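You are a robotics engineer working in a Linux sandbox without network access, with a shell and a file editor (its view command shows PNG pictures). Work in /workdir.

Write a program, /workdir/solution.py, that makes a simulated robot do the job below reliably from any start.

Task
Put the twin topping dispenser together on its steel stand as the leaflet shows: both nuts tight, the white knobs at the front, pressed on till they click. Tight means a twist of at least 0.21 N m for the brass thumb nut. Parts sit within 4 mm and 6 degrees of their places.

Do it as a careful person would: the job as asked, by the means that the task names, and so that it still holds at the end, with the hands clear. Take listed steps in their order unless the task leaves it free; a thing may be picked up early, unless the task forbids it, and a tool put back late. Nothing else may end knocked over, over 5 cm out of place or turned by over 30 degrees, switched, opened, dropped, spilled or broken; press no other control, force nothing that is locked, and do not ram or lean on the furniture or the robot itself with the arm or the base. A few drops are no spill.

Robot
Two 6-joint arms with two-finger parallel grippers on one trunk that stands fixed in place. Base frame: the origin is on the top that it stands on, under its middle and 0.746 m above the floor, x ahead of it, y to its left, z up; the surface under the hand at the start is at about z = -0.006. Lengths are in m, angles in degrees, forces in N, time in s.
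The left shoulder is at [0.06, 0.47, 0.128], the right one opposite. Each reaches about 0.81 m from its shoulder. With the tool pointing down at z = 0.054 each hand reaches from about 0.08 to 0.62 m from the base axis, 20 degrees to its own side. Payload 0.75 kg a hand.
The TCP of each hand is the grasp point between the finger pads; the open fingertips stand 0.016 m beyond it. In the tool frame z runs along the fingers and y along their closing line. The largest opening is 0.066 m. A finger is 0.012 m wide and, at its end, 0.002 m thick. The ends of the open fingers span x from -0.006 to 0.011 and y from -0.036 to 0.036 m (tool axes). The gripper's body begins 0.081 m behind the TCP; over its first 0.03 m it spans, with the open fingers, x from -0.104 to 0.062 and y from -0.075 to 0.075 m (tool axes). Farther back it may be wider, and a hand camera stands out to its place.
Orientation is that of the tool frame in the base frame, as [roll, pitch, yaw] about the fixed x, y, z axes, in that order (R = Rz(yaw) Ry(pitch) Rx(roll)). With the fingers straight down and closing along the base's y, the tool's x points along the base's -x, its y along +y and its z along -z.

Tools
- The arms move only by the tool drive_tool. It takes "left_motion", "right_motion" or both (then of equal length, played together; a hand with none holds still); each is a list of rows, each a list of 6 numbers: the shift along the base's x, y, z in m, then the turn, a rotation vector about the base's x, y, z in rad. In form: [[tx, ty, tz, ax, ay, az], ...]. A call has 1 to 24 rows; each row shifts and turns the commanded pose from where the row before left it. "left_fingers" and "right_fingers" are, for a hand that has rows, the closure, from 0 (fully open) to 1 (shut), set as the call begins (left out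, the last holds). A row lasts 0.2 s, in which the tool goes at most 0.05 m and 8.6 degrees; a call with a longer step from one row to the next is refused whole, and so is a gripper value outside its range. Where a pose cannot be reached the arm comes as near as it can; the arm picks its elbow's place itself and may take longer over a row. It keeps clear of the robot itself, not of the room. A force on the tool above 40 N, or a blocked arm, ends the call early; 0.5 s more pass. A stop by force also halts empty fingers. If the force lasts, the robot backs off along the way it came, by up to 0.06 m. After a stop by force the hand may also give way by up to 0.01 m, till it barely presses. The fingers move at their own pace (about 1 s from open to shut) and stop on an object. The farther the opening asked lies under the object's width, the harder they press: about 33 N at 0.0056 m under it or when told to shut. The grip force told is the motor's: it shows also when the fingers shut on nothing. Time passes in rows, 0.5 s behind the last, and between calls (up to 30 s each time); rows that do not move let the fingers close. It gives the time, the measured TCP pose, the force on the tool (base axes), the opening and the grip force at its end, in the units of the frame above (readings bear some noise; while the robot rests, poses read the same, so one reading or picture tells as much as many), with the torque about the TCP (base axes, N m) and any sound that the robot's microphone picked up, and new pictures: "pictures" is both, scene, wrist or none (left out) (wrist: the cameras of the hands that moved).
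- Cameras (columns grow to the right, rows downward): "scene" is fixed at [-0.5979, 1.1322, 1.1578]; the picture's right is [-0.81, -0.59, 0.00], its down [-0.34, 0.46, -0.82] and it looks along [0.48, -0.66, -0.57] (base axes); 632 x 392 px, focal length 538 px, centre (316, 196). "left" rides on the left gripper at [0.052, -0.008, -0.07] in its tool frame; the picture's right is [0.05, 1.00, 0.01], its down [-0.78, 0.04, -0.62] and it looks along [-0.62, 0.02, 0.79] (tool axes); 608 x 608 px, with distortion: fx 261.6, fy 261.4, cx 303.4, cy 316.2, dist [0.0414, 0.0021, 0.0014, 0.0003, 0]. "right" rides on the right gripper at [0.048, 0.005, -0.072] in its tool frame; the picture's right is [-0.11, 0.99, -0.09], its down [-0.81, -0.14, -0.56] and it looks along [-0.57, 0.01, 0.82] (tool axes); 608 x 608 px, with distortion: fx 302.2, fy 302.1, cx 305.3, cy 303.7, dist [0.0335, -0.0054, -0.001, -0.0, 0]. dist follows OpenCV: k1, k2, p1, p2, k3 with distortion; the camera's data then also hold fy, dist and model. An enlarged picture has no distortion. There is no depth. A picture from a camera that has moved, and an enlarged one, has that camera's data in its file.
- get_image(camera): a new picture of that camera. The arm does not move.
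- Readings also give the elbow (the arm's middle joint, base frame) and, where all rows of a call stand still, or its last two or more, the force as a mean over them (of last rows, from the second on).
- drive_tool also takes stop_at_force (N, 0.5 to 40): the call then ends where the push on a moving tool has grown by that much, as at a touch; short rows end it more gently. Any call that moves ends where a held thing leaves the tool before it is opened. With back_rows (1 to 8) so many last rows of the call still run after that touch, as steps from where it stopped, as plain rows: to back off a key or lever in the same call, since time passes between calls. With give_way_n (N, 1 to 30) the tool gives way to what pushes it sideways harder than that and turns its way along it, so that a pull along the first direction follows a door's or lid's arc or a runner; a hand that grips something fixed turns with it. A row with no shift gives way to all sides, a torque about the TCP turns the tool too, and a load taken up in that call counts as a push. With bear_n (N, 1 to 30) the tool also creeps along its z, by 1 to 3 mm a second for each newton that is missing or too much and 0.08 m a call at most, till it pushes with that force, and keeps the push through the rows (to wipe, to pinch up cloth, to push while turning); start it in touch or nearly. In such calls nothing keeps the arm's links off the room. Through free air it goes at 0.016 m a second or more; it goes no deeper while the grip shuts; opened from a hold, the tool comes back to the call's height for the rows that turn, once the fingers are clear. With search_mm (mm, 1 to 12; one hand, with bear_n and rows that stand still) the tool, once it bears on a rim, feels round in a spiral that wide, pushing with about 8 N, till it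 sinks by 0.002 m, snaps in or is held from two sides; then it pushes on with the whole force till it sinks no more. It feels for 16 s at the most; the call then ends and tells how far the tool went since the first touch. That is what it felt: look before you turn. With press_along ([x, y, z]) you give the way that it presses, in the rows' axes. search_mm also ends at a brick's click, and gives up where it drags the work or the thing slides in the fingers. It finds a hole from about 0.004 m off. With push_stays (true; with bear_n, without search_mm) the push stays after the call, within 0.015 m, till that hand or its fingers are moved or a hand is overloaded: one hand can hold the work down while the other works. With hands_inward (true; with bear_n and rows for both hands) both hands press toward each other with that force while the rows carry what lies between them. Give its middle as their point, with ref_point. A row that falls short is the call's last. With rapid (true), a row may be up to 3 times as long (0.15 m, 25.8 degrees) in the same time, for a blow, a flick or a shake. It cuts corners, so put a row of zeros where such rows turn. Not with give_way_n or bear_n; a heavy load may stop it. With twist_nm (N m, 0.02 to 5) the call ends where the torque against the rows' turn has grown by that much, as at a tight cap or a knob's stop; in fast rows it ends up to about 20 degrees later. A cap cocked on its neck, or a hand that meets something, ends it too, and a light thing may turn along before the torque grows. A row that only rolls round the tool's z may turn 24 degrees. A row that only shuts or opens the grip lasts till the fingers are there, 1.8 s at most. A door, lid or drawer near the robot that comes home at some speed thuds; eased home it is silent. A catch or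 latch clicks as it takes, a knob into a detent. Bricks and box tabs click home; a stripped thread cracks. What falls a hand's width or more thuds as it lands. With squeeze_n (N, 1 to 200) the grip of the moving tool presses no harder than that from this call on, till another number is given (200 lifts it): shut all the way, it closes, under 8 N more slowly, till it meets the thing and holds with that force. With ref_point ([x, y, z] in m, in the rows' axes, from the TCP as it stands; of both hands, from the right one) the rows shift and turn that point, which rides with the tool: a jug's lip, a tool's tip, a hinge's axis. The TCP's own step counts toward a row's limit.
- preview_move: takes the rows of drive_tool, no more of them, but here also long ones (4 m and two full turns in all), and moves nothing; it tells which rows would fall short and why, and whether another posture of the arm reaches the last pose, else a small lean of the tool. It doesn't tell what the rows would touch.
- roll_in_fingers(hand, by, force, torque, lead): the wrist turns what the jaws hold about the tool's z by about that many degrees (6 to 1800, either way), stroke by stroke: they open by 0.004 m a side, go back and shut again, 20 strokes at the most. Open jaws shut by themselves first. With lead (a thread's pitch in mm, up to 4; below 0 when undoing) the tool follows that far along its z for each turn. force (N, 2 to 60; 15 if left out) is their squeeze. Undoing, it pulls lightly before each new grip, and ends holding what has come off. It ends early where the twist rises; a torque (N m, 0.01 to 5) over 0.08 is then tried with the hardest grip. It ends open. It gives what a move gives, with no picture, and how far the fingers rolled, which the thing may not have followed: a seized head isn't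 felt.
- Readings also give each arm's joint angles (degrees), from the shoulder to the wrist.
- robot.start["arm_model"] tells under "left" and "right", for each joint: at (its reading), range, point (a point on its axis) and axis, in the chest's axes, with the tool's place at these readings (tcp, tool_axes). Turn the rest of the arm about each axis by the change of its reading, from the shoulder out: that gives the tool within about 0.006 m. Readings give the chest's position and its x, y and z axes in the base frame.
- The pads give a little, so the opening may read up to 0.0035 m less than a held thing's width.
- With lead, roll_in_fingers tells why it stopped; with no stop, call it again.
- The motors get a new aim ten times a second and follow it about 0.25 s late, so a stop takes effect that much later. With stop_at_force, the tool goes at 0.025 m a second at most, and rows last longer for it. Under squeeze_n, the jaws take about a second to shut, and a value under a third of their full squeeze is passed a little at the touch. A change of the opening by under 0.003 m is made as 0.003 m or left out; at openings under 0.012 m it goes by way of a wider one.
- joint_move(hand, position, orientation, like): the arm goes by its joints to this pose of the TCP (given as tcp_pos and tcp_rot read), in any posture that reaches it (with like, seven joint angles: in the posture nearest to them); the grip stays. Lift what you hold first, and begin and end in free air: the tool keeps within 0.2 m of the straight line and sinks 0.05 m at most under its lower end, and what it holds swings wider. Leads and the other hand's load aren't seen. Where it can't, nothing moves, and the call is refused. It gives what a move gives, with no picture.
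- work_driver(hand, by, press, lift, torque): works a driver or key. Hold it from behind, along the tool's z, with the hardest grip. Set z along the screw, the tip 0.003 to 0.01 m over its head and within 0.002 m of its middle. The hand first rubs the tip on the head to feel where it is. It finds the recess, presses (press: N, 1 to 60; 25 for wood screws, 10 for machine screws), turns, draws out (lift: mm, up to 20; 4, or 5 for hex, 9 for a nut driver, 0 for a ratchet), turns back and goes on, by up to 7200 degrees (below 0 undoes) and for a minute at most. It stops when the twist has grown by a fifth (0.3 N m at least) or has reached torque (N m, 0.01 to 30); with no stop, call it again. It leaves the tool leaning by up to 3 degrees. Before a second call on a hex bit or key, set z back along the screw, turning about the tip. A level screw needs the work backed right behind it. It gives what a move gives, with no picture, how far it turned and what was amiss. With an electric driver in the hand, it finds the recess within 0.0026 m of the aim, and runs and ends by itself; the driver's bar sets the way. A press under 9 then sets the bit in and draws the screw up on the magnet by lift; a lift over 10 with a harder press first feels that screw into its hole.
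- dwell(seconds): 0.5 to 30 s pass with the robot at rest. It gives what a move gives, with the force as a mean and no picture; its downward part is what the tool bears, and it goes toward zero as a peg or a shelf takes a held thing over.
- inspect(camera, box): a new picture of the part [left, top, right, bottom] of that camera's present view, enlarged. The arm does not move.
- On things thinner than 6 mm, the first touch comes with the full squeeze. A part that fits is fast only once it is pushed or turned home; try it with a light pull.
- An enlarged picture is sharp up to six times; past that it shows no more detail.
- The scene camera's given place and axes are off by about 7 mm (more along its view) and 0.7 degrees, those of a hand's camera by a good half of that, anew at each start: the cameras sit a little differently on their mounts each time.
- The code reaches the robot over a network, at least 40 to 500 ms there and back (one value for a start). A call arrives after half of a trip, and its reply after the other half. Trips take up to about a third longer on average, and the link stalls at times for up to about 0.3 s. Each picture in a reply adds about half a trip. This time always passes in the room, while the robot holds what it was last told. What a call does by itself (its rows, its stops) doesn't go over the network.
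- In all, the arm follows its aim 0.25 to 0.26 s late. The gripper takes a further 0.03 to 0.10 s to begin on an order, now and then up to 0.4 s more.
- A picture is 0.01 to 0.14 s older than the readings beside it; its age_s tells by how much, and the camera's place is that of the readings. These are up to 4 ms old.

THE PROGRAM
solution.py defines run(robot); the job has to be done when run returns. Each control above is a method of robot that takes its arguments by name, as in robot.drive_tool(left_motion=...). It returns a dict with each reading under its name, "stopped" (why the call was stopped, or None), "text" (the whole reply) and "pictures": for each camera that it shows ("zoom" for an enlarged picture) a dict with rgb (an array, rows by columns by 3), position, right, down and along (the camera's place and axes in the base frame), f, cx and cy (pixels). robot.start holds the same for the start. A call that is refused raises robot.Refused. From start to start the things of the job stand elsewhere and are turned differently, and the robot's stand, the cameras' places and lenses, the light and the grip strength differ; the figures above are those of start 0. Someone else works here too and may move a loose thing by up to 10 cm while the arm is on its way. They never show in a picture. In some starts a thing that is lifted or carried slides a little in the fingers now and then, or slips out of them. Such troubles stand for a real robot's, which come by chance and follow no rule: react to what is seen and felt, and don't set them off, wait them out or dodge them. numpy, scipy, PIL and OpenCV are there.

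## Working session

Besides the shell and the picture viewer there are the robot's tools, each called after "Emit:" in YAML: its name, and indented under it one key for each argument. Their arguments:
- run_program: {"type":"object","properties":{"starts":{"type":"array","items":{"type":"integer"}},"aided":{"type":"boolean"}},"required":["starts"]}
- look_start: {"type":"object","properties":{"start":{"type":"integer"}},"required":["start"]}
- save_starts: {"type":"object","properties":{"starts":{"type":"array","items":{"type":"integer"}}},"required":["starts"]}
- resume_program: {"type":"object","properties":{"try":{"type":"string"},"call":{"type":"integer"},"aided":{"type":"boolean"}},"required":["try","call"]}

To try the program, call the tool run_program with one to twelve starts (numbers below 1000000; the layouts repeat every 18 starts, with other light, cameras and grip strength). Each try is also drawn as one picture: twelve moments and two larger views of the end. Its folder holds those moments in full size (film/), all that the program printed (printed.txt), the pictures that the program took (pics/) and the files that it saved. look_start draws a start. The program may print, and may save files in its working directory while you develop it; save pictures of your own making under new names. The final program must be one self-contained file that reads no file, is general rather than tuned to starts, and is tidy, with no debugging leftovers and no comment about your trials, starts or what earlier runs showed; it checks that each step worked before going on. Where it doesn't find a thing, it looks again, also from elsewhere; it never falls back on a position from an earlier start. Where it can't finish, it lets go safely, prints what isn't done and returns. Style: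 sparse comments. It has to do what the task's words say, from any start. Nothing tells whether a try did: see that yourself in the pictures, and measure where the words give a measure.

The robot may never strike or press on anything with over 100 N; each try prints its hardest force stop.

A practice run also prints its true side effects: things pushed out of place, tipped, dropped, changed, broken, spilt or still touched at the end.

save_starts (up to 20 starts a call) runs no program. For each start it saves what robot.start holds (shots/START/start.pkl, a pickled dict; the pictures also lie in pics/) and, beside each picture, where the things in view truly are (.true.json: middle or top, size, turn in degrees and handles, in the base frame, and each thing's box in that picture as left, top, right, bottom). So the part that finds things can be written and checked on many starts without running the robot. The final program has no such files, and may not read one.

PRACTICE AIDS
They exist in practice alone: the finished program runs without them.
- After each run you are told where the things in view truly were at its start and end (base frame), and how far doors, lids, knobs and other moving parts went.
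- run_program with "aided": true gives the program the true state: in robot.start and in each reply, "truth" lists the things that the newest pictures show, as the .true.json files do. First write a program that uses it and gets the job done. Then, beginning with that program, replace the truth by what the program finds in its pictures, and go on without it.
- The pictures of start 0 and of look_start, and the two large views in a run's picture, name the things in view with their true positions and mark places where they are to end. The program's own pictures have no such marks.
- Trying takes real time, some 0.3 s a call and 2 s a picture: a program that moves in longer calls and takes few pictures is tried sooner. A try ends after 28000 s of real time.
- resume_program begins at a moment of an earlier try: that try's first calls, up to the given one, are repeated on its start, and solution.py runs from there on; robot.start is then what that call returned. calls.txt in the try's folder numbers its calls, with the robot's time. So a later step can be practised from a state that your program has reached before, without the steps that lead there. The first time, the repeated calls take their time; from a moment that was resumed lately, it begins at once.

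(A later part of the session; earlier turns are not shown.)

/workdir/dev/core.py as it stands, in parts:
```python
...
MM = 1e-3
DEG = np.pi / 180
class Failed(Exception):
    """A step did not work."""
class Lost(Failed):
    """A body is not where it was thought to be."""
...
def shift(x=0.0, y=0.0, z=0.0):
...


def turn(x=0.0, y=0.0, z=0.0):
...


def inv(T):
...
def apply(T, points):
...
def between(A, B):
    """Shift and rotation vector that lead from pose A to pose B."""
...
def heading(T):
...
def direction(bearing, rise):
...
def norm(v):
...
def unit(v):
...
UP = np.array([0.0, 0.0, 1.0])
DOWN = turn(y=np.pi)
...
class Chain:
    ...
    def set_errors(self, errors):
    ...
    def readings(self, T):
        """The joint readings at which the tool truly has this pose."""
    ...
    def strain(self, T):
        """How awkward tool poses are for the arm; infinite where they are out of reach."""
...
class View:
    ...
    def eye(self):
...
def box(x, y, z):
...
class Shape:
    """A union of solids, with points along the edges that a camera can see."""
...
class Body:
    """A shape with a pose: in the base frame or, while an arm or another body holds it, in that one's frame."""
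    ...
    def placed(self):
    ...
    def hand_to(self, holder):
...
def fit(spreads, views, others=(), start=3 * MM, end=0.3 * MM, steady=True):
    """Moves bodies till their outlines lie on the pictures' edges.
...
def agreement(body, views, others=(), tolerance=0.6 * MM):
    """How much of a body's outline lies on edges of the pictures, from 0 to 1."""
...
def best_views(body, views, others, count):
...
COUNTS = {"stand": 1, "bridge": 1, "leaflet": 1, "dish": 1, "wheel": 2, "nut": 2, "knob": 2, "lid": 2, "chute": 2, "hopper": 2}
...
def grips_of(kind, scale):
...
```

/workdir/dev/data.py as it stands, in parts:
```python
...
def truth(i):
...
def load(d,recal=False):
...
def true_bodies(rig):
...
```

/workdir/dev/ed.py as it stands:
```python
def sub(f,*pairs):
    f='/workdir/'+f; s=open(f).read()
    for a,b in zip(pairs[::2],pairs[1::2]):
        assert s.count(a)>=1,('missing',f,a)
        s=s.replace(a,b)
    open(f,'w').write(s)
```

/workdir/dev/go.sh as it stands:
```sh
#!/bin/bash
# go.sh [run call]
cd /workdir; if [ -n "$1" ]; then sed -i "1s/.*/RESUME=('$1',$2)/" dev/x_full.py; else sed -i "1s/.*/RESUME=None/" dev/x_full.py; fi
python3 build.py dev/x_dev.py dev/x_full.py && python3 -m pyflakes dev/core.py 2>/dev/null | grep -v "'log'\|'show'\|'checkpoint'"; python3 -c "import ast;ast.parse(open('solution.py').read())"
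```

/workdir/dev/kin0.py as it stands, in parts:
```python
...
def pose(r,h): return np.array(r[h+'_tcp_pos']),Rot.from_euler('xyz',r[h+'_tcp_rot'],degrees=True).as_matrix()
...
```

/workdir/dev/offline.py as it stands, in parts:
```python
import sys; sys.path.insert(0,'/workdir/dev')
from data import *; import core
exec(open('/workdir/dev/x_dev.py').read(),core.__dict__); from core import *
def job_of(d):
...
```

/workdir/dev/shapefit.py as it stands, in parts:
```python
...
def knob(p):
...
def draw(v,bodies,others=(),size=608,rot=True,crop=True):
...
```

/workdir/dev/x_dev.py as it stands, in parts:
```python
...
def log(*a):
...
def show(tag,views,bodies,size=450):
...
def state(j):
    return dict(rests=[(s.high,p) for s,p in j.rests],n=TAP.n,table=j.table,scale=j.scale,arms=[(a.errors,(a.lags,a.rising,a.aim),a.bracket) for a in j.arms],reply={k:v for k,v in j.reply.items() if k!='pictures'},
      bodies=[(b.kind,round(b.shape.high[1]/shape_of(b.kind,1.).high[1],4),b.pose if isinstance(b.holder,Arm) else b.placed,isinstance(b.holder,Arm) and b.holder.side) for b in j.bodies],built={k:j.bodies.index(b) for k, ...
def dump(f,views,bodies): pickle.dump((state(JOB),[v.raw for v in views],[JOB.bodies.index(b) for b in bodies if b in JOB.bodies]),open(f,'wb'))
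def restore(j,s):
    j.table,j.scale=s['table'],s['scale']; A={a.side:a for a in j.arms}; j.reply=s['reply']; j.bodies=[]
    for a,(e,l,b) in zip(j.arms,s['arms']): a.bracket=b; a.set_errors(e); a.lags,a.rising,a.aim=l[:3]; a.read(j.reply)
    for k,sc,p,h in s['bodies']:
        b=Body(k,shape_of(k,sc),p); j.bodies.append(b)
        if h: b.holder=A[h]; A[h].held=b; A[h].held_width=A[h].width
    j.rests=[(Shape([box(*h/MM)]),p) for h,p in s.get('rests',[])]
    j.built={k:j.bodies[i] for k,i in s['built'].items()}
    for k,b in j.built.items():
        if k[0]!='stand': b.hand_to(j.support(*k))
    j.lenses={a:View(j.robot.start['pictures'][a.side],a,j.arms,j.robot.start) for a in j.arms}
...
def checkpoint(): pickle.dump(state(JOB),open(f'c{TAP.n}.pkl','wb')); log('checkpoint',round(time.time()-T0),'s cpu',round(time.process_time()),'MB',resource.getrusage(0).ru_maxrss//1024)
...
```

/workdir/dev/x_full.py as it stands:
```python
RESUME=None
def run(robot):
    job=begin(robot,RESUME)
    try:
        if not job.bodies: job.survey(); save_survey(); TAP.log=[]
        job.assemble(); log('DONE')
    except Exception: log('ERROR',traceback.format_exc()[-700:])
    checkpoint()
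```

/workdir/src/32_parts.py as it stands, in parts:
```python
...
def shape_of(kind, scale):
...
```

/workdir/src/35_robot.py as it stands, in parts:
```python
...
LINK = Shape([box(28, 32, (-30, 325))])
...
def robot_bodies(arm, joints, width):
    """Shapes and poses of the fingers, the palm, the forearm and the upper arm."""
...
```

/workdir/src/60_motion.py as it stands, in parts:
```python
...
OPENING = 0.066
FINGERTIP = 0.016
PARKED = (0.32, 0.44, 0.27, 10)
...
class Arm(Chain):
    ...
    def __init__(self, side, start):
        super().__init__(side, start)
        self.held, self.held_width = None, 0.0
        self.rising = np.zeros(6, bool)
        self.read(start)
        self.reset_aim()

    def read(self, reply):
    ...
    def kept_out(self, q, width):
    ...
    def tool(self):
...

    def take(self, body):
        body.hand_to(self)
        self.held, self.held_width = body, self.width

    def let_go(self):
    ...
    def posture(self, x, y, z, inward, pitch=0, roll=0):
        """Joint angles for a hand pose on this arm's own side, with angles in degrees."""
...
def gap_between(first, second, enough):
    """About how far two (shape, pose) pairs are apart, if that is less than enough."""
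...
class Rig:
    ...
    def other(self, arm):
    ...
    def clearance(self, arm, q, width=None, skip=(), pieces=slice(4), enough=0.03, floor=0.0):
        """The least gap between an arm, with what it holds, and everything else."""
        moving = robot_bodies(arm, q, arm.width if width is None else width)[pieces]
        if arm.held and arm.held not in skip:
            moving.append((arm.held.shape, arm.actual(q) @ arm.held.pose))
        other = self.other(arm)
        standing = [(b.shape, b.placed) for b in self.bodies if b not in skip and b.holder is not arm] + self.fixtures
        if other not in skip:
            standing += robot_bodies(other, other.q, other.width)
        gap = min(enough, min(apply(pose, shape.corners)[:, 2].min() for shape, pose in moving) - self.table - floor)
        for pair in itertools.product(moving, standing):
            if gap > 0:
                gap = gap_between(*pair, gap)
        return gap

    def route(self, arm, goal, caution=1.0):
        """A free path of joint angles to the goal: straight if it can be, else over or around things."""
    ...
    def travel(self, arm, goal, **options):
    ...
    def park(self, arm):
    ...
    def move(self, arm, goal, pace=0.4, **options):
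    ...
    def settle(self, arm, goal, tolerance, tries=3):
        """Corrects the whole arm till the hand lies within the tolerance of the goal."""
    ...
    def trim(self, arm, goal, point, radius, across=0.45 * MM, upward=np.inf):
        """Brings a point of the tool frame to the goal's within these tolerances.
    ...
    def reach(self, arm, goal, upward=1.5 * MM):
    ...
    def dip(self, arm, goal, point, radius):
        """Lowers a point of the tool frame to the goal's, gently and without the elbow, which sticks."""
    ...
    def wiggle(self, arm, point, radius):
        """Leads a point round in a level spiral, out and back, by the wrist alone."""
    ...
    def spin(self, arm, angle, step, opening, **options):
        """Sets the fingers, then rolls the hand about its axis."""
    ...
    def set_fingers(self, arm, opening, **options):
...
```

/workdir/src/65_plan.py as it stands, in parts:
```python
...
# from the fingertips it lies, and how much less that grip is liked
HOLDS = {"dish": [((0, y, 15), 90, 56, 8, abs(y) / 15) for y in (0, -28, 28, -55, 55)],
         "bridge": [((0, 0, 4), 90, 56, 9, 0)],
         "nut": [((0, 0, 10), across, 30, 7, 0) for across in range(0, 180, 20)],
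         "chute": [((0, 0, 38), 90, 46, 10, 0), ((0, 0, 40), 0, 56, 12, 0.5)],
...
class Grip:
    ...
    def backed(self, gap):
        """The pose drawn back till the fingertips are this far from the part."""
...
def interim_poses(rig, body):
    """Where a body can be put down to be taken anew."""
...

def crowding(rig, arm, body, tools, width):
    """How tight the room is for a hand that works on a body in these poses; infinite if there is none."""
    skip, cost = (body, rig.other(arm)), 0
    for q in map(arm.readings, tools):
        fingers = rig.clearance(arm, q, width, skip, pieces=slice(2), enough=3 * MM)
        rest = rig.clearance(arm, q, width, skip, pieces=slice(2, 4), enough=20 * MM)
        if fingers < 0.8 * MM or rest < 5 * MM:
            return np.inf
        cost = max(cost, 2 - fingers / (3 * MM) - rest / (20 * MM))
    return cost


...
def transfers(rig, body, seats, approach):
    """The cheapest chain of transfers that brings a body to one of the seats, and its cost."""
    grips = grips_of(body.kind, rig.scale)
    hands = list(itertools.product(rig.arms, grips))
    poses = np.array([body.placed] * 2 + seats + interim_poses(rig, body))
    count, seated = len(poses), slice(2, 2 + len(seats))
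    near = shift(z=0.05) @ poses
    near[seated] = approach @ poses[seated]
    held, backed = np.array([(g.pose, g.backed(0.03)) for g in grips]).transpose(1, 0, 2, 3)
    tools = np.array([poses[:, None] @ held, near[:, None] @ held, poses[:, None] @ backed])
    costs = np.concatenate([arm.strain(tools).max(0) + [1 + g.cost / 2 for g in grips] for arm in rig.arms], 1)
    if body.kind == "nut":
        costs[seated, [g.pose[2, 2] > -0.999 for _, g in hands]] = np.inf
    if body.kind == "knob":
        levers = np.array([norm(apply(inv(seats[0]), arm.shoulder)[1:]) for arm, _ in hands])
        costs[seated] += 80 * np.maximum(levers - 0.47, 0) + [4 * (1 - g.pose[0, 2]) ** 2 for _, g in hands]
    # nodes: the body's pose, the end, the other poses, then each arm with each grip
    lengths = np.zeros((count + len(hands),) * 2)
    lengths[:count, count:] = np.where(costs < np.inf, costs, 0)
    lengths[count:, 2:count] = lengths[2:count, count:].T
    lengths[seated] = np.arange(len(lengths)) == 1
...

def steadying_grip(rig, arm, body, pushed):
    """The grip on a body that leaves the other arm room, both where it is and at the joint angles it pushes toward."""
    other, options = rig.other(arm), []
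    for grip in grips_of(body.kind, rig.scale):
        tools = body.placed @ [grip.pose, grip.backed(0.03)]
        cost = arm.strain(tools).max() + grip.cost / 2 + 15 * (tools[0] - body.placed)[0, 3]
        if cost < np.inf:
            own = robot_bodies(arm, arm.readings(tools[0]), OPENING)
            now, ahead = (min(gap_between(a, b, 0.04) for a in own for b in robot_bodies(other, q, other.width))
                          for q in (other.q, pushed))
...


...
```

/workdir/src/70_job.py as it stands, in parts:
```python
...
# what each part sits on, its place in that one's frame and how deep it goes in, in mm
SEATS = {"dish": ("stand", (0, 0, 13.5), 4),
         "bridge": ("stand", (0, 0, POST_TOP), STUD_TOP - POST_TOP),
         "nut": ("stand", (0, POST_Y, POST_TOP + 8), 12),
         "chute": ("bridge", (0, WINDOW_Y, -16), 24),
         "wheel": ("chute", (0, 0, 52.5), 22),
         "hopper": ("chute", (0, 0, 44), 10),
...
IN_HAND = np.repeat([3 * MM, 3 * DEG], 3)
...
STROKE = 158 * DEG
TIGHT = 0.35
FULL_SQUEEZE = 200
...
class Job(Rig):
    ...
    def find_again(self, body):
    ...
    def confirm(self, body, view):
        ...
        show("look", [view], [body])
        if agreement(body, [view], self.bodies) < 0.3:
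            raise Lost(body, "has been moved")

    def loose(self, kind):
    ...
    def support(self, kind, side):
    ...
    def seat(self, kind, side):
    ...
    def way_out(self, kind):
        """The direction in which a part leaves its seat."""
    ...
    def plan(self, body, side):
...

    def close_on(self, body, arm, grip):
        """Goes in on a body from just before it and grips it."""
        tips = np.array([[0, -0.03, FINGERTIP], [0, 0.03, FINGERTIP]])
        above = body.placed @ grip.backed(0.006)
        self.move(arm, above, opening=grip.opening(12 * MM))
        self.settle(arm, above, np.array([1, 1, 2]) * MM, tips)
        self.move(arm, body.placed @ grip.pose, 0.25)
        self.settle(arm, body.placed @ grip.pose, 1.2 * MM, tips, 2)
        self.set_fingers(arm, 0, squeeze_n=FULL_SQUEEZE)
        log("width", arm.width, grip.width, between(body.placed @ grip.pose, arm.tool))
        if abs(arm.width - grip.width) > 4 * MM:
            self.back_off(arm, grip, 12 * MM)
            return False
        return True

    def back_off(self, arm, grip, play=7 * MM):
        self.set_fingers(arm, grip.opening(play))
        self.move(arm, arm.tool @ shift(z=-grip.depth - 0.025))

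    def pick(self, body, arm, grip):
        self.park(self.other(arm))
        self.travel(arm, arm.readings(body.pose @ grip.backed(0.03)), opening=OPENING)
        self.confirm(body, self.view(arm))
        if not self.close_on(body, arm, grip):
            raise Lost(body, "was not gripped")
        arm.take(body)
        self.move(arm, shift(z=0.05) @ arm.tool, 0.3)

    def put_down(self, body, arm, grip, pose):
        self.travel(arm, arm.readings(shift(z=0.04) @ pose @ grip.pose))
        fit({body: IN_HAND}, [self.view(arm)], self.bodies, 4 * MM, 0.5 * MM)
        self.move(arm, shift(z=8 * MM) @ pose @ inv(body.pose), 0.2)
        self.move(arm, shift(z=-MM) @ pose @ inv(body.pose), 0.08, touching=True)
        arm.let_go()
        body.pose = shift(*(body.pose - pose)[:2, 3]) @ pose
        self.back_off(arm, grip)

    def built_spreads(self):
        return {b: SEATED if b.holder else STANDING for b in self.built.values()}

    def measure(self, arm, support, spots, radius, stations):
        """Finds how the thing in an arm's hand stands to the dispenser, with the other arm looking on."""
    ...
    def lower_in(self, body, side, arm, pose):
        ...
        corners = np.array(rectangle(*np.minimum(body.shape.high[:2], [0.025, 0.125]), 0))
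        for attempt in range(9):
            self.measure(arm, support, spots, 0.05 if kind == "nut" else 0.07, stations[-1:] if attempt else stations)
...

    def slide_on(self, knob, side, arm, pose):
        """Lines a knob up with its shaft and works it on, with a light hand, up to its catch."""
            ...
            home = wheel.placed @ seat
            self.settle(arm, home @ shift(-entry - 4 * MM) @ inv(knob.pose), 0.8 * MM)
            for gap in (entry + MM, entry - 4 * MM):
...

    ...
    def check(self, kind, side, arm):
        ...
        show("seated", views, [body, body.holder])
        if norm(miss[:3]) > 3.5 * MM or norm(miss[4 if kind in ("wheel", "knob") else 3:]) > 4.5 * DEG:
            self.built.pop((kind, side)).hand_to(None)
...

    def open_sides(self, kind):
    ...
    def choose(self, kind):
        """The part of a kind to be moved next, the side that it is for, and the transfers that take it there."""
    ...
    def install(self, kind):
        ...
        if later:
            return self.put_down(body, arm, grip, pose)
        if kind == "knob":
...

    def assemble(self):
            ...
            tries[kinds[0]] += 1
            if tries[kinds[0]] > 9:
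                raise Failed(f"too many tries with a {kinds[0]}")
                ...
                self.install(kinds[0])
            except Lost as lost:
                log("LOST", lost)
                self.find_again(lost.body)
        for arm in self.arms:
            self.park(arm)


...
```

```bash
cd /workdir; cat > /tmp/e.py <<'E'
import sys; sys.path.insert(0,'/workdir/dev')
from ed import sub
open('dev/ed.py','a').write('''
def rep(f,a,b,new):
    f='/workdir/'+f; s=open(f).read(); i=s.index(a); j=s.index(b,i+1) if b else len(s)
    open(f,'w').write(s[:i]+new+s[j:])
''')
exec(open('dev/ed.py').read())
sub('src/60_motion.py','''        gap = min(enough, min(apply(pose, shape.corners)[:, 2].min() for shape, pose in moving) - self.table - floor)''',
'''        lowest = min(apply(pose, shape.corners)[:, 2].min() for shape, pose in moving if shape is not LINK)
        gap = min(enough, lowest - self.table - floor)''',
'''        self.held, self.held_width = None, 0.0
''','''        self.held, self.grip, self.held_width = None, None, 0.0
''',
'''    def take(self, body):
        body.hand_to(self)
        self.held, self.held_width = body, self.width''','''    def take(self, body, grip):
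        body.hand_to(self)
        self.held, self.grip, self.held_width = body, grip, self.width''')
sub('src/65_plan.py','''for y in (0, -28, 28, -55, 55)],''','''for y in (0, -28, 28, -55, 55)]
         + [((x, y, 14), 90, 3, 8, 4 + abs(y) / 15) for x in (-26.5, 26.5) for y in (0, -45, 45)]
         + [((0, y, 14), 0, 3, 8, 8) for y in (-83.5, 83.5)],''',
'''        if fingers < 0.8 * MM or rest < 5 * MM:''','''        if fingers < 0.8 * MM or rest < 5 * MM or arm.kept_out(q, width):''',
'''    if body.kind == "nut":
        costs[seated''','''    for failed in rig.setbacks:
        costs += 4 * np.exp(-np.sum(((tools[0] - failed) / [0.6, 0.6, 0.6, 0.025]) ** 2, (2, 3))).tolist() * 2
    if body.kind == "nut":
        costs[seated''',
'''        costs += 4 * np.exp(-np.sum(((tools[0] - failed) / [0.6, 0.6, 0.6, 0.025]) ** 2, (2, 3))).tolist() * 2''',
'''        costs += np.tile(3 * np.exp(-np.sum(((tools[0] - failed) / [0.6, 0.6, 0.6, 0.025]) ** 2, (2, 3))), 2)''',
'''def steadying_grip(''','''def resting_pose(rig, arm):
    """Where an arm can lay aside what it holds."""
    poses = np.array(interim_poses(rig, arm.held))
    tools = poses[:, None] @ [arm.grip.pose, arm.grip.backed(0.03)]
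    costs = np.maximum(arm.strain(tools), arm.strain(shift(z=0.05) @ tools)).max(1)
    for i in np.argsort(costs):
        if costs[i] < np.inf and crowding(rig, arm, arm.held, tools[i], arm.grip.opening(7 * MM)) < np.inf:
            return poses[i]
    raise Failed(f"there is no room to put a {arm.held.kind} down")


def steadying_grip(''')
sub('src/70_job.py','(0, 0, 13.5), 4)','(0, 0, 12.6), 4.2)',
'''        if agreement(body, [view], self.bodies) < 0.3:''','''        if agreement(body, [view], self.bodies) < min(0.4, 0.75 * body.agreement):''',
'''self.settle(arm, home @ shift(-entry - 4 * MM) @ inv(knob.pose), 0.8 * MM)''','''self.settle(arm, home @ shift(-entry - 4 * MM) @ inv(knob.pose), 1.5 * MM)''')
rep('src/70_job.py','    def close_on(','    def built_spreads','''    def close_on(self, body, arm, grip):
        """Goes in on a body from just before it and grips it."""
        self.move(arm, body.placed @ grip.backed(0.006), opening=grip.opening(12 * MM))
        self.reach(arm, body.placed @ grip.backed(0.006), 3 * MM)
        self.move(arm, shift(z=MM) @ body.placed @ grip.pose, 0.2)
        self.reach(arm, body.placed @ grip.pose)
        self.set_fingers(arm, 0, squeeze_n=FULL_SQUEEZE)
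        log("width", arm.width, grip.width, between(body.placed @ grip.pose, arm.tool))
        if abs(arm.width - grip.width) > 4 * MM:
            self.back_off(arm, grip, 12 * MM)
            return False
        return True

    def back_off(self, arm, grip, play=7 * MM):
        self.set_fingers(arm, grip.opening(play))
        self.move(arm, arm.tool @ shift(z=-grip.depth - 0.025))

    def look_at_held(self, arm):
        body, view = arm.held, self.view(arm)
        before = body.placed
        fit({body: IN_HAND / 2}, [view], self.bodies, 3 * MM, 0.4 * MM)
        log("held", between(before, body.placed), agreement(body, [view], self.bodies))
        show("held", [view], [body])
        if arm.width < 4 * MM and agreement(body, [view], self.bodies) < 0.2:
            raise Lost(arm.let_go(), "is not in the fingers")

    def pick(self, body, arm, grip):
        self.park(self.other(arm))
        self.travel(arm, arm.readings(body.pose @ grip.backed(0.03)), opening=OPENING)
        self.confirm(body, self.view(arm))
        self.setbacks.append(body.pose @ grip.pose)
        if not self.close_on(body, arm, grip):
            raise Lost(body, "was not gripped")
        self.setbacks.pop()
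        arm.take(body, grip)
        self.move(arm, shift(z=0.05) @ arm.tool, 0.3)
        self.look_at_held(arm)

    def put_down(self, arm, pose):
        body = arm.held
        self.travel(arm, arm.readings(shift(z=0.04) @ pose @ arm.grip.pose))
        self.look_at_held(arm)
        self.move(arm, shift(z=8 * MM) @ pose @ inv(body.pose), 0.2)
        self.move(arm, shift(z=-MM) @ pose @ inv(body.pose), 0.08, touching=True)
        arm.let_go()
        body.pose = shift(*(body.pose - pose)[:2, 3]) @ pose
        self.back_off(arm, arm.grip)

    def free_hands(self):
        """Draws both hands back from the work and lays aside what they hold."""
        for arm in sorted(self.arms, key=lambda a: bool(a.held)):
            close = self.clearance(arm, arm.q) < 0.01
            if close and not arm.held:
                self.set_fingers(arm, arm.width + 0.01)
                self.move(arm, arm.tool @ shift(z=-0.045), 0.2, touching=True)
            if close and arm.held:
                away = self.way_out(arm.held.kind) if arm.tool[2, 3] > 0.1 else UP
                self.move(arm, shift(*0.04 * away) @ arm.tool, 0.1, touching=True)
            if arm.held:
                self.park(self.other(arm))
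                self.put_down(arm, resting_pose(self, arm))

''')
rep('src/70_job.py','        for attempt in range(9):','    def slide_on','''        radius, reached = norm(corners[0, :2]), entry - 1.5 * MM
        for attempt in range(12):
            self.measure(arm, support, spots, 0.05 if kind == "nut" else 0.07, stations[-1:] if attempt % 4 else stations)
            heights = (apply(body.placed, corners) - apply(support.placed @ seat, corners))[:, 2]
            log("at", between(support.placed @ seat, body.placed), heights.min() / MM, heights.max() / MM)
            if heights.mean() < (1.8 if short else 1.2) * MM and heights.max() < 2.6 * MM:
                return
            goal = support.placed @ seat @ inv(body.pose)
            if heights.max() < reached:
                reached, height = heights.max() - MM, max(heights.mean() - 10 * MM, -1.5 * MM)
                self.move(arm, shift(z=height) @ goal, 0.06, touching=True)
                self.wiggle(arm, body.placed[:3, 3], 0.8 * MM)
                continue
            reached = entry - 1.5 * MM
            if attempt:
                self.move(arm, shift(z=entry + 10 * MM - heights.min()) @ arm.tool, 0.15, touching=True)
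            for z in (6.5, 3.5):
                self.move(arm, shift(z=entry + z * MM) @ goal, 0.1)
            self.trim(arm, shift(z=entry + 3 * MM) @ goal, body.pose[:3, 3], radius)
            self.dip(arm, shift(z=entry - 5 * MM) @ goal, body.pose[:3, 3], radius)
            if not short:
                self.wiggle(arm, body.placed[:3, 3], 1.6 * MM)
        raise Failed(f"a {kind} does not go into its seat")

    def centre_on_stud(self, arm, side):
        goal = shift(*self.seat("nut", side)[:3, 3] + UP * (FINGERTIP + 5.5 * MM)) @ turn(z=heading(arm.tool @ DOWN)) @ DOWN
        self.reach(arm, goal, 2 * MM)

    def screw_on(self, nut, side, arm):
        """Runs a nut down its stud, stroke by stroke, till it has twice withstood the full twist."""
        width, opening, withstood = arm.width, arm.width + 0.016, 0
        arm.let_go()
        self.set_fingers(arm, opening)
        for stroke in range(24):
            self.centre_on_stud(arm, side)
            firm = stroke and resisted
            if firm:
                resisted = self.spin(arm, 75 * DEG, 3 * DEG, 0, twist_nm=TIGHT, squeeze_n=FULL_SQUEEZE)
            else:
                resisted = self.spin(arm, STROKE - arm.q[5], 15 * DEG, 0, twist_nm=0.12, squeeze_n=11)
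            log("stroke", stroke, bool(firm), between(self.seat("nut", side), arm.tool)[:3], arm.q[5] / DEG, arm.width)
            if arm.width < width / 2:
                raise Lost(nut, "fell off its stud")
            withstood = withstood + 1 if firm and "torque" in str(resisted) else 0
            if withstood == 2:
                nut.pose = self.seat("nut", side)
                return
            self.spin(arm, -(60 * DEG if resisted else STROKE) - arm.q[5], 22 * DEG, opening)
        raise Failed("a nut does not get tight")

''')
sub('src/70_job.py','''        width, opening, withstood = arm.width, arm.width + 0.016, 0
''','''        width, opening, resisted, withstood = arm.width, arm.width + 0.016, None, 0
''','firm = stroke and resisted','firm = bool(resisted)','self.put_down(body, arm, grip, pose)','self.put_down(arm, pose)',
'''            except Lost as lost:
                log("LOST", lost)
                self.find_again(lost.body)
''','''            except Failed as trouble:
                log("FAILED", trouble)
                self.free_hands()
                if isinstance(trouble, Lost):
                    checkpoint()
                    self.find_again(trouble.body)
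''','''tries[kinds[0]] > 9''','''tries[kinds[0]] > 3 + 3 * COUNTS[kinds[0]]''',
'''        if norm(miss[:3]) > 3.5 * MM or''','''        if norm(miss[:3]) > 3.5 * MM or miss[2] > 2 * MM or''')
sub('dev/x_full.py','[-700:]','[-260:]')
sub('dev/x_dev.py',"""isinstance(b.holder,Arm) and b.holder.side) for b in j.bodies],""","""isinstance(b.holder,Arm) and b.holder.side) for b in j.bodies],agree=[b.agreement for b in j.bodies],""",
"""    j.rests=[(Shape""","""    for b,x in zip(j.bodies,s.get('agree',[.5]*99)): b.agreement=x
    j.rests=[(Shape""")
E
python3 /tmp/e.py; dev/go.sh; cat >> dev/offline.py <<'E'
def at(d,n):
    d='/workdir/runs/'+d; core.TAP=NS(n=0); j=core.JOB=Job(NS(start=pickle.load(open(d+'/start.pkl','rb')))); restore(j,pickle.load(open(f'{d}/c{n}.pkl','rb'))); return j
E
cat > dev/t_plan.py <<'E'
import sys; sys.path.insert(0,'/workdir/dev')
from offline import *
for d in sys.argv[1:]:
    j=at(d,min(int(os.path.basename(f)[1:-4]) for f in glob.glob(f'/workdir/runs/{d}/c*.pkl'))); out=[]; t=time.time()
    for a in j.arms: a.q=a.posture(*PARKED)
    for kind in SEATS:
        while j.open_sides(kind):
            try: b,side,T=j.choose(kind)
            except Failed as e: out.append(kind.upper()+' FAIL'); b,side,T=j.loose(kind)[0],j.open_sides(kind)[0],[]
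            out.append(f'{kind}{side}:'+'+'.join(f'{x.arm.side[0]}{np.arccos(-x.grip.pose[2,2])/DEG:.0f}w{x.grip.width/MM:.0f}' for x in T))
            if T: a,g,_=T[0]; q=a.q; j.route(a,a.readings(b.pose@g.backed(.03)))
            b.pose=j.seat(kind,side); b.hand_to(j.support(kind,side)); j.built[kind,side]=b
    print(d,round(time.time()-t),*out)
E
python3 dev/t_plan.py 031_start{0,1,3,4,5,6}
```

```text
031_start0 5 dish0:r0w3 bridge0:r10w60 nut1:l0w32 nut-1:r30w32+r0w32 chute-1:r0w49 chute1:l40w49 wheel-1:r10w26 wheel1:l10w26 hopper1:l50w60 hopper-1:l0w60+r50w60 knob1:l40w37 knob-1:l40w37+r40w37 lid-1:r30w13 lid1:l40w40
031_start1 7 dish0:r20w56 bridge0:l10w56 nut-1:r0w30 nut1:l0w30 chute1:l0w46 chute-1:r20w46 wheel1:l10w24 wheel-1:r10w24 hopper1:l20w56 hopper-1:r40w56 knob1:l50w35 knob-1:l30w35+r40w35 lid1:l20w37 lid-1:r50w12
031_start3 5 dish0:r10w60 bridge0:l20w60 nut1:l0w32 nut-1:r0w32 chute-1:r30w50 chute1:l20w60 wheel1:l10w26 wheel-1:r0w26 hopper1:l30w60 hopper-1:r40w60 knob1:l50w37 knob-1:l50w37 lid1:l40w13 lid-1:r50w13
031_start4 5 dish0:r20w57+l10w57 bridge0:l10w57 nut1:l0w30 nut-1:r0w30 chute1:l10w47 chute-1:r30w47 wheel1:l10w25 wheel-1:r10w25 hopper1:l20w57 hopper-1:r70w57 knob1:l50w35 knob-1:l50w35 lid1:l40w12 lid-1:r50w37
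031_start5 15 dish0:r30w54+r10w54 bridge0:l10w54 nut1:l0w29 nut-1:r30w29+r0w29 chute1:l0w45 chute-1:r10w45 wheel1:l10w24 wheel-1:r0w24 hopper1:l20w54 hopper-1:r30w54 knob1:l40w33 knob-1:l40w33+r40w33 lid1:l20w36 lid-1:r40w12
031_start6 7 dish0:r10w53 bridge0:l10w53 nut-1:r0w29 nut1:l0w29 chute1:l0w44 CHUTE FAIL chute-1: wheel1:l10w23 wheel-1:r10w23 hopper1:l30w53 hopper-1:r40w53 knob1:l40w33 knob-1:l10w33+r40w33 lid1:l20w35 lid-1:r40w11
```

```bash
cd /workdir; cat >> dev/offline.py <<'E'
def why(j,b,pose=None):
    pose=b.placed if pose is None else pose
    for a in j.arms:
        for g in grips_of(b.kind,j.scale):
            T=pose@g.pose; s=[float(a.strain(x)) for x in (T,shift(z=.05)@T,pose@g.backed(.03))]
            if s[0]<np.inf:
                q=a.readings(T); R=robot_bodies(a,q,g.opening(.012))
                G=sorted((round(gap_between(r,(o.shape,o.placed),.02)*1e3),i,o.kind) for i,r in enumerate(R[:4]) for o in j.bodies if o is not b)
                print(a.side,round(np.arccos(-T[2,2])/DEG),round(g.width*1e3),np.round(s,1),(q/DEG).round(),[x for x in G if x[0]<20][:3],a.kept_out(q,g.opening(.012)))
E
cat > /tmp/a.py <<'E'
import sys; sys.path.insert(0,'/workdir/dev')
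from offline import *
j=at('031_start6',171); b=[b for b in j.loose('chute') if b.pose[1,3]<0][0]; why(j,b); print([(b.pose[:3,3],heading(b.pose)/DEG) for b in j.loose('leaflet')])
E
python3 /tmp/a.py
```

```text
left 70 44 [1.3 1.2 1. ] [-55.  50.  78. 119.  30.  49.] [(-6, 2, 'stand'), (-2, 2, 'bridge'), (-1, 2, 'dish')] False
left 60 44 [1.5 1.3 1.1] [-55.  48.  73.  88.  24.  80.] [(-6, 2, 'stand'), (-3, 2, 'bridge'), (-1, 2, 'dish')] False
left 50 44 [1.4 1.3 1.1] [-54.  48.  66.  50.  28. 117.] [(-1, 2, 'bridge'), (0, 2, 'dish'), (5, 2, 'stand')] False
left 40 44 [1.6 1.7 1.2] [-53.  52.  55.  27.  40. 140.] [(-1, 2, 'bridge'), (10, 2, 'nut'), (10, 2, 'stand')] False
left 30 44 [3.2 4.1 1.8] [-51.  59.  36.  15.  58. 152.] [(-23, 2, 'bridge'), (15, 2, 'nut'), (19, 2, 'stand')] False
left 30 44 [2.4 inf 0.7] [-51.  60.  33.  15.  60. -28.] [(10, 2, 'bridge'), (15, 2, 'nut'), (18, 2, 'hopper')] False
left 40 44 [0.8 0.7 0.4] [-52.  52.  53.  26.  41. -39.] [(-1, 2, 'bridge'), (10, 2, 'nut'), (10, 2, 'stand')] False
left 50 44 [0.9 0.7 0.7] [-54.  49.  65.  48.  28. -61.] [(-3, 2, 'bridge'), (10, 2, 'stand'), (11, 2, 'nut')] False
left 60 44 [1.6 1.2 1.4] [-55.  48.  73.  86.  24. -99.] [(-4, 3, 'bridge'), (-3, 2, 'bridge'), (5, 2, 'dish')] False
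left 70 44 [2.  1.7 1.8] [ -55.   49.   77.  118.   30. -130.] [(-24, 3, 'bridge'), (-5, 2, 'stand'), (-3, 2, 'bridge')] False
right 20 53 [1.1 1.5 0.7] [ 40.  54.  43.  10.  66. -22.] [(-5, 2, 'hopper'), (17, 1, 'leaflet'), (18, 2, 'bridge')] False
right 30 53 [0.4 0.4 0.2] [ 39.  46.  60.  18.  48. -29.] [(-1, 2, 'hopper'), (10, 2, 'bridge'), (15, 2, 'nut')] False
right 40 53 [0.4 0.3 0.3] [ 38.  42.  72.  33.  33. -44.] [(0, 2, 'hopper'), (3, 2, 'bridge'), (11, 2, 'nut')] False
right 50 53 [1.1 0.7 0.9] [ 36.  40.  81.  63.  24. -74.] [(-1, 2, 'bridge'), (-1, 2, 'hopper'), (11, 2, 'stand')] False
right 60 53 [1.7 1.4 1.6] [  35.   41.   87.  104.   25. -115.] [(-10, 3, 'hopper'), (-1, 2, 'bridge'), (-1, 2, 'hopper')] False
right 70 53 [2.  1.8 2. ] [  34.   43.   91.  129.   35. -140.] [(-11, 3, 'hopper'), (-1, 2, 'bridge'), (-1, 2, 'hopper')] False
right 70 53 [1.1 1.1 1. ] [ 34.  43.  91. 130.  35.  39.] [(-9, 3, 'hopper'), (-1, 2, 'bridge'), (-1, 2, 'hopper')] False
right 60 53 [1.3 1.3 1.1] [ 35.  41.  88. 105.  25.  63.] [(-11, 3, 'hopper'), (-2, 2, 'bridge'), (-1, 2, 'hopper')] False
right 50 53 [1.4 1.2 1.2] [ 36.  40.  82.  65.  24. 104.] [(-2, 2, 'bridge'), (-1, 2, 'hopper'), (10, 2, 'stand')] False
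right 40 53 [1.3 1.3 1.1] [ 37.  42.  73.  34.  33. 135.] [(-1, 2, 'hopper'), (3, 2, 'bridge'), (11, 2, 'nut')] False
right 30 53 [1.6 1.7 1.4] [ 39.  46.  62.  18.  47. 150.] [(-1, 2, 'hopper'), (10, 2, 'bridge'), (15, 2, 'nut')] False
right 20 53 [2.6 3.  2.2] [ 40.  53.  45.  11.  65. 157.] [(-1, 2, 'hopper'), (17, 0, 'leaflet'), (18, 2, 'bridge')] False
[(array([ 0.64, -0.3 , -0.  ]), -0.483694101852957)]
```

```bash
cd /workdir; ls shots | xargs; sed -n '/def truth/,$p' dev/data.py | cut -c1-220
```

```text
0 1 10 11 12 13 14 15 16 17 2 3 4 5 6 7 8 9
def truth(i):
    T={}
    for f in glob.glob(f'/workdir/shots/{i%18}/pics/*true.json'):
        for t in json.load(open(f))['things']:
            if 'centre' in t: T[t['name'],tuple(t['centre'])]=t
    return list(T.values())
def load(d,recal=False):
    d='/workdir/runs/'+d; st,log=pickle.load(open(d+'/log.pkl','rb')); rig=Rig(NS(start=st)); A={a.side:a for a in rig.arms}
    V=[View(l[1],A[l[0]],rig.arms,l[2]) for l in log]
    if recal or not os.path.exists(d+'/cal.pkl'):
        z,n=calibrate(V[:22],rig.arms); pickle.dump((z,n,[a.errors for a in rig.arms]),open(d+'/cal.pkl','wb'))
    rig.table,rig.agree,E=pickle.load(open(d+'/cal.pkl','rb'))
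    for a,e in zip(rig.arms,E): a.set_errors(e)
    for v in V: v.place()
    rig.log=log; rig.truth=truth(int(d.split('start')[-1]))
    return rig,V
def mosaic(V,z,cell=2e-3):
    g=level_grid(z,cell); S=[]
    for v in V:
        px=v.project(g); ok=v.shows(px,2)&(sample(v.fingers,px)==0)&(v.eye[2]-z>.5*norm(g-v.eye)); im=sample(v.rgb,px).astype(np.float32)
        im*=np.array([110,135,125])/np.median(im[ok],0); im[~ok]=np.nan; S.append(im)
    import warnings; warnings.simplefilter('ignore')
    return np.clip(np.nan_to_num(np.nanmedian(S,0)),0,255).astype(np.uint8)[::-1,::-1,::-1].copy()
def draw(v,bodies,others=(),size=400,rot=True,crop=True):
    im=(255*(v.rgb[...,::-1]/255.)**.7).astype(np.uint8); P=[Outline(v,b,others,gap=2.5).pixels for b in bodies]; px=P[0] if crop==1 else np.concatenate(P)
    if crop and len(px): c=(px.min(0)+px.max(0))/2; r=np.ptp(px,axis=0).max()*.6+8
    else: c=v.size/2; r=v.size[0]/2
    k=size/(2*r)*(-1 if rot else 1); im=cv2.warpAffine(im,np.array([[k,0,size/2-k*c[0]],[0,k,size/2-k*c[1]]]),(size,size),flags=cv2.INTER_CUBIC)
    for j,px in enumerate(P):
        for p in (px-c)*k+size/2: cv2.circle(im,tuple((p*16).astype(int)),8,(0,255,255) if j else (255,0,255),-1,cv2.LINE_AA,4)
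    return im
def true_bodies(rig):
    s=round([t for t in rig.truth if t['name']=='dispenser bridge'][0]['size'][0]/.28,3); B=[]
    for t in rig.truth:
        k=t['name'].split()[-1]
        if k not in SOLIDS: continue
        pose=shift(.0035)@shift(*t['centre'][:2],{'bridge':11.3,'wheel':20,'knob':22}.get(k,0)*s*MM+rig.table)@turn(z=(t['yaw']+90)*DEG)
        if k=='wheel': pose=pose@shift(.01*s)
        B.append(Body(k,shape_of(k,s),pose))
    return s,B
NOM={'dispenser bridge':(280,56,8),'spill dish':(170,56,20),'topping hopper':(63,96,125),'hopper lid':(58,98,28),'topping chute':(56,46,54),'dispenser stand':(280,120,125),'paddle wheel':(45,0,72),'brass thumb nut':(30,3
def true_scale(i):
    S=np.arange(.9,1.1,.0001); c=0
    for t in truth(i):
        for n,x in zip(NOM.get(t['name'],()),t.get('size',())):
            if n: c=c+(abs(S*n-x*1e3)>.5)
    S=S[c==c.min()]; return round(S.mean(),4),round(np.ptp(S)/2,4),c.min()
```

```bash
cd /workdir; cat > /tmp/e.py <<'E'
exec(open('/workdir/dev/ed.py').read())
sub('src/65_plan.py','''    near = shift(z=0.05) @ poses
    near[seated] = approach @ poses[seated]
    held, backed = np.array([(g.pose, g.backed(0.03)) for g in grips]).transpose(1, 0, 2, 3)
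    tools = np.array([poses[:, None] @ held, near[:, None] @ held, poses[:, None] @ backed])
''','''    tools = poses[:, None, None] @ [(g.pose, g.pose, g.backed(0.03)) for g in grips]
    tools = np.moveaxis(tools, 2, 0)
    tools[1] = lifted(tools[0])
    tools[1, seated] = approach @ tools[0, seated]
''','arm.strain(shift(z=0.05) @ tools)','arm.strain(lifted(tools))',
'''def crowding(''','''def lifted(tool):
    """Tool poses drawn up from the table and a little back."""
    raised = tool.copy()
    raised[..., :3, 3] += 0.04 * unit(UP - tool[..., :3, 2])
    return raised


def crowding(''')
sub('src/70_job.py','self.move(arm, shift(z=0.05) @ arm.tool, 0.3)','self.move(arm, lifted(arm.tool), 0.3)','arm.readings(shift(z=0.04) @ pose @ arm.grip.pose)','arm.readings(lifted(pose @ arm.grip.pose))')
E
python3 /tmp/e.py; dev/go.sh; cat > dev/t_lay.py <<'E'
import sys; sys.path.insert(0,'/workdir/dev')
from offline import *
def layout(i):
    j=at('031_start6',35); j.truth=truth(i); j.table=-.005; j.scale,j.bodies=true_bodies(j)
    for a in j.arms: a.set_errors(np.zeros(18)); a.q=a.posture(*PARKED)
    if i==0: j.bodies.append(Body('stand',shape_of('stand',j.scale),shift(.362,-.047,j.table)@turn(z=5*DEG)))
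    S=[b for b in j.bodies if b.kind=='stand']
    if not S: return
    j.built={('stand',0):S[0]}; j.rests = [(Shape([box(*b.shape.high / MM + 18)]), b.pose) for b in j.bodies if b.kind in ("bridge", "knob")]
    return j
def jog(j,b,rng):
    P=b.pose
    for _ in range(30):
        b.pose=shift(*direction(rng.uniform(0,7),0)*rng.uniform(.04,.1))@P; c=apply(b.pose,b.shape.corners)
        if c[:,0].min()>-.01 and c[:,0].max()<.68 and abs(c[:,1]).max()<.58 and min(gap_between((b.shape,b.pose),o,.02) for o in j.fixtures+j.rests+[(o.shape,o.placed) for o in j.bodies if o is not b])>.006: return
    b.pose=P
if __name__=='__main__':
  rng=np.random.default_rng(int(sys.argv[1]))
  for i in range(int(sys.argv[2]),18,2):
    j=layout(i); out=[]
    if not j: print(i,'no stand'); continue
    for kind in SEATS:
        while j.open_sides(kind):
            if not j.loose(kind): b=Body(kind,shape_of(kind,j.scale),np.eye(4)); j.bodies.append(b); side=j.open_sides(kind)[0]; out.append('(no '+kind+')')
            else:
                try: b,side,T=j.choose(kind); out+=[f'{kind}x{len(T)}']*(len(T)>1)
                except Failed as e: b,side=j.loose(kind)[0],j.open_sides(kind)[0]; out.append(f'{kind.upper()} FAIL {b.pose[:2,3]}')
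                P=b.pose
                for _ in range(3*(kind not in('bridge','knob'))):
                    jog(j,b,rng)
                    if not j.plan(b,side)[0]: out.append(f'moved {kind} {b.pose[:2,3]}')
                    b.pose=P
            b.pose=j.seat(kind,side); b.hand_to(j.support(kind,side)); j.built[kind,side]=b
    print(i,*out,flush=True)
E
export OMP_NUM_THREADS=1; time (python3 dev/t_lay.py 0 0 & python3 dev/t_lay.py 0 1; wait)
```

```text
0 nutx2 hopperx2 knobx2
1 knobx2
2 no stand
4 dishx2
3
6 moved chute [0.6  0.18] knobx2
5 dishx2 nutx2
8 no stand
10 no stand
12 nutx2 knobx2
7 no stand
9 no stand
11 moved hopper [0.57 0.17] moved hopper [0.57 0.16]
14
13 nutx2 (no knob)
16 knobx2
15 no stand
17 dishx2 knobx2 LID FAIL [0.53 0.03]
real	0m45.510s
user	1m23.013s
sys	0m3.130s
```

```bash
cd /workdir; cat > /tmp/a.py <<'E'
import sys; sys.path.insert(0,'/workdir/dev')
from offline import *
for i in range(18):
    L=[(t['centre'],t['size'],t['yaw']) for t in truth(i) if t['name']=='leaflet']; o=''
    if os.path.exists(f'runs/031_start{i}'):
        j=at(f'031_start{i}',35); o=[(b.pose[:2,3].round(3).tolist(),round(heading(b.pose)/DEG-90),(b.shape.high*[2,2,1]).round(3).tolist()) for b in j.loose('leaflet')]
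    print(i,*L,*o)
ims=[]
for i in (1,5,6):
    rig,V=load(f'031_start{i}'); j=at(f'031_start{i}',35); b=j.loose('leaflet')[0]
    ims.append(np.hstack([draw(v,[b],(),300,crop=False) for v in best_views(b,V,[],5)]))
cv2.imwrite('/tmp/m.png',np.vstack(ims))
E
python3 /tmp/a.py
```

```text
0 ([0.66, -0.329], -84, [0.197, 0.431, 0.272])
1 ([0.692, -0.253], -84, [0.212, 0.463, 0.293])
2 ([0.615, -0.273, 0.115], [0.388, 0.178, 0.245], -81.0)
3
4 ([0.685, -0.265], -88, [0.19, 0.414, 0.262])
5 ([0.578, -0.248], -91, [0.184, 0.402, 0.254])
6 ([0.643, -0.297], -90, [0.194, 0.422, 0.267])
7 ([0.59, -0.427, 0.13], [0.429, 0.197, 0.271], -92.0)
8
9 ([0.548, -0.4, 0.122], [0.409, 0.188, 0.259], -96.0)
10 ([0.652, -0.341, 0.124], [0.401, 0.184, 0.253], -91.0)
11
12
13
14
15 ([0.666, -0.342, 0.119], [0.4, 0.183, 0.252], -91.0)
16
17
```

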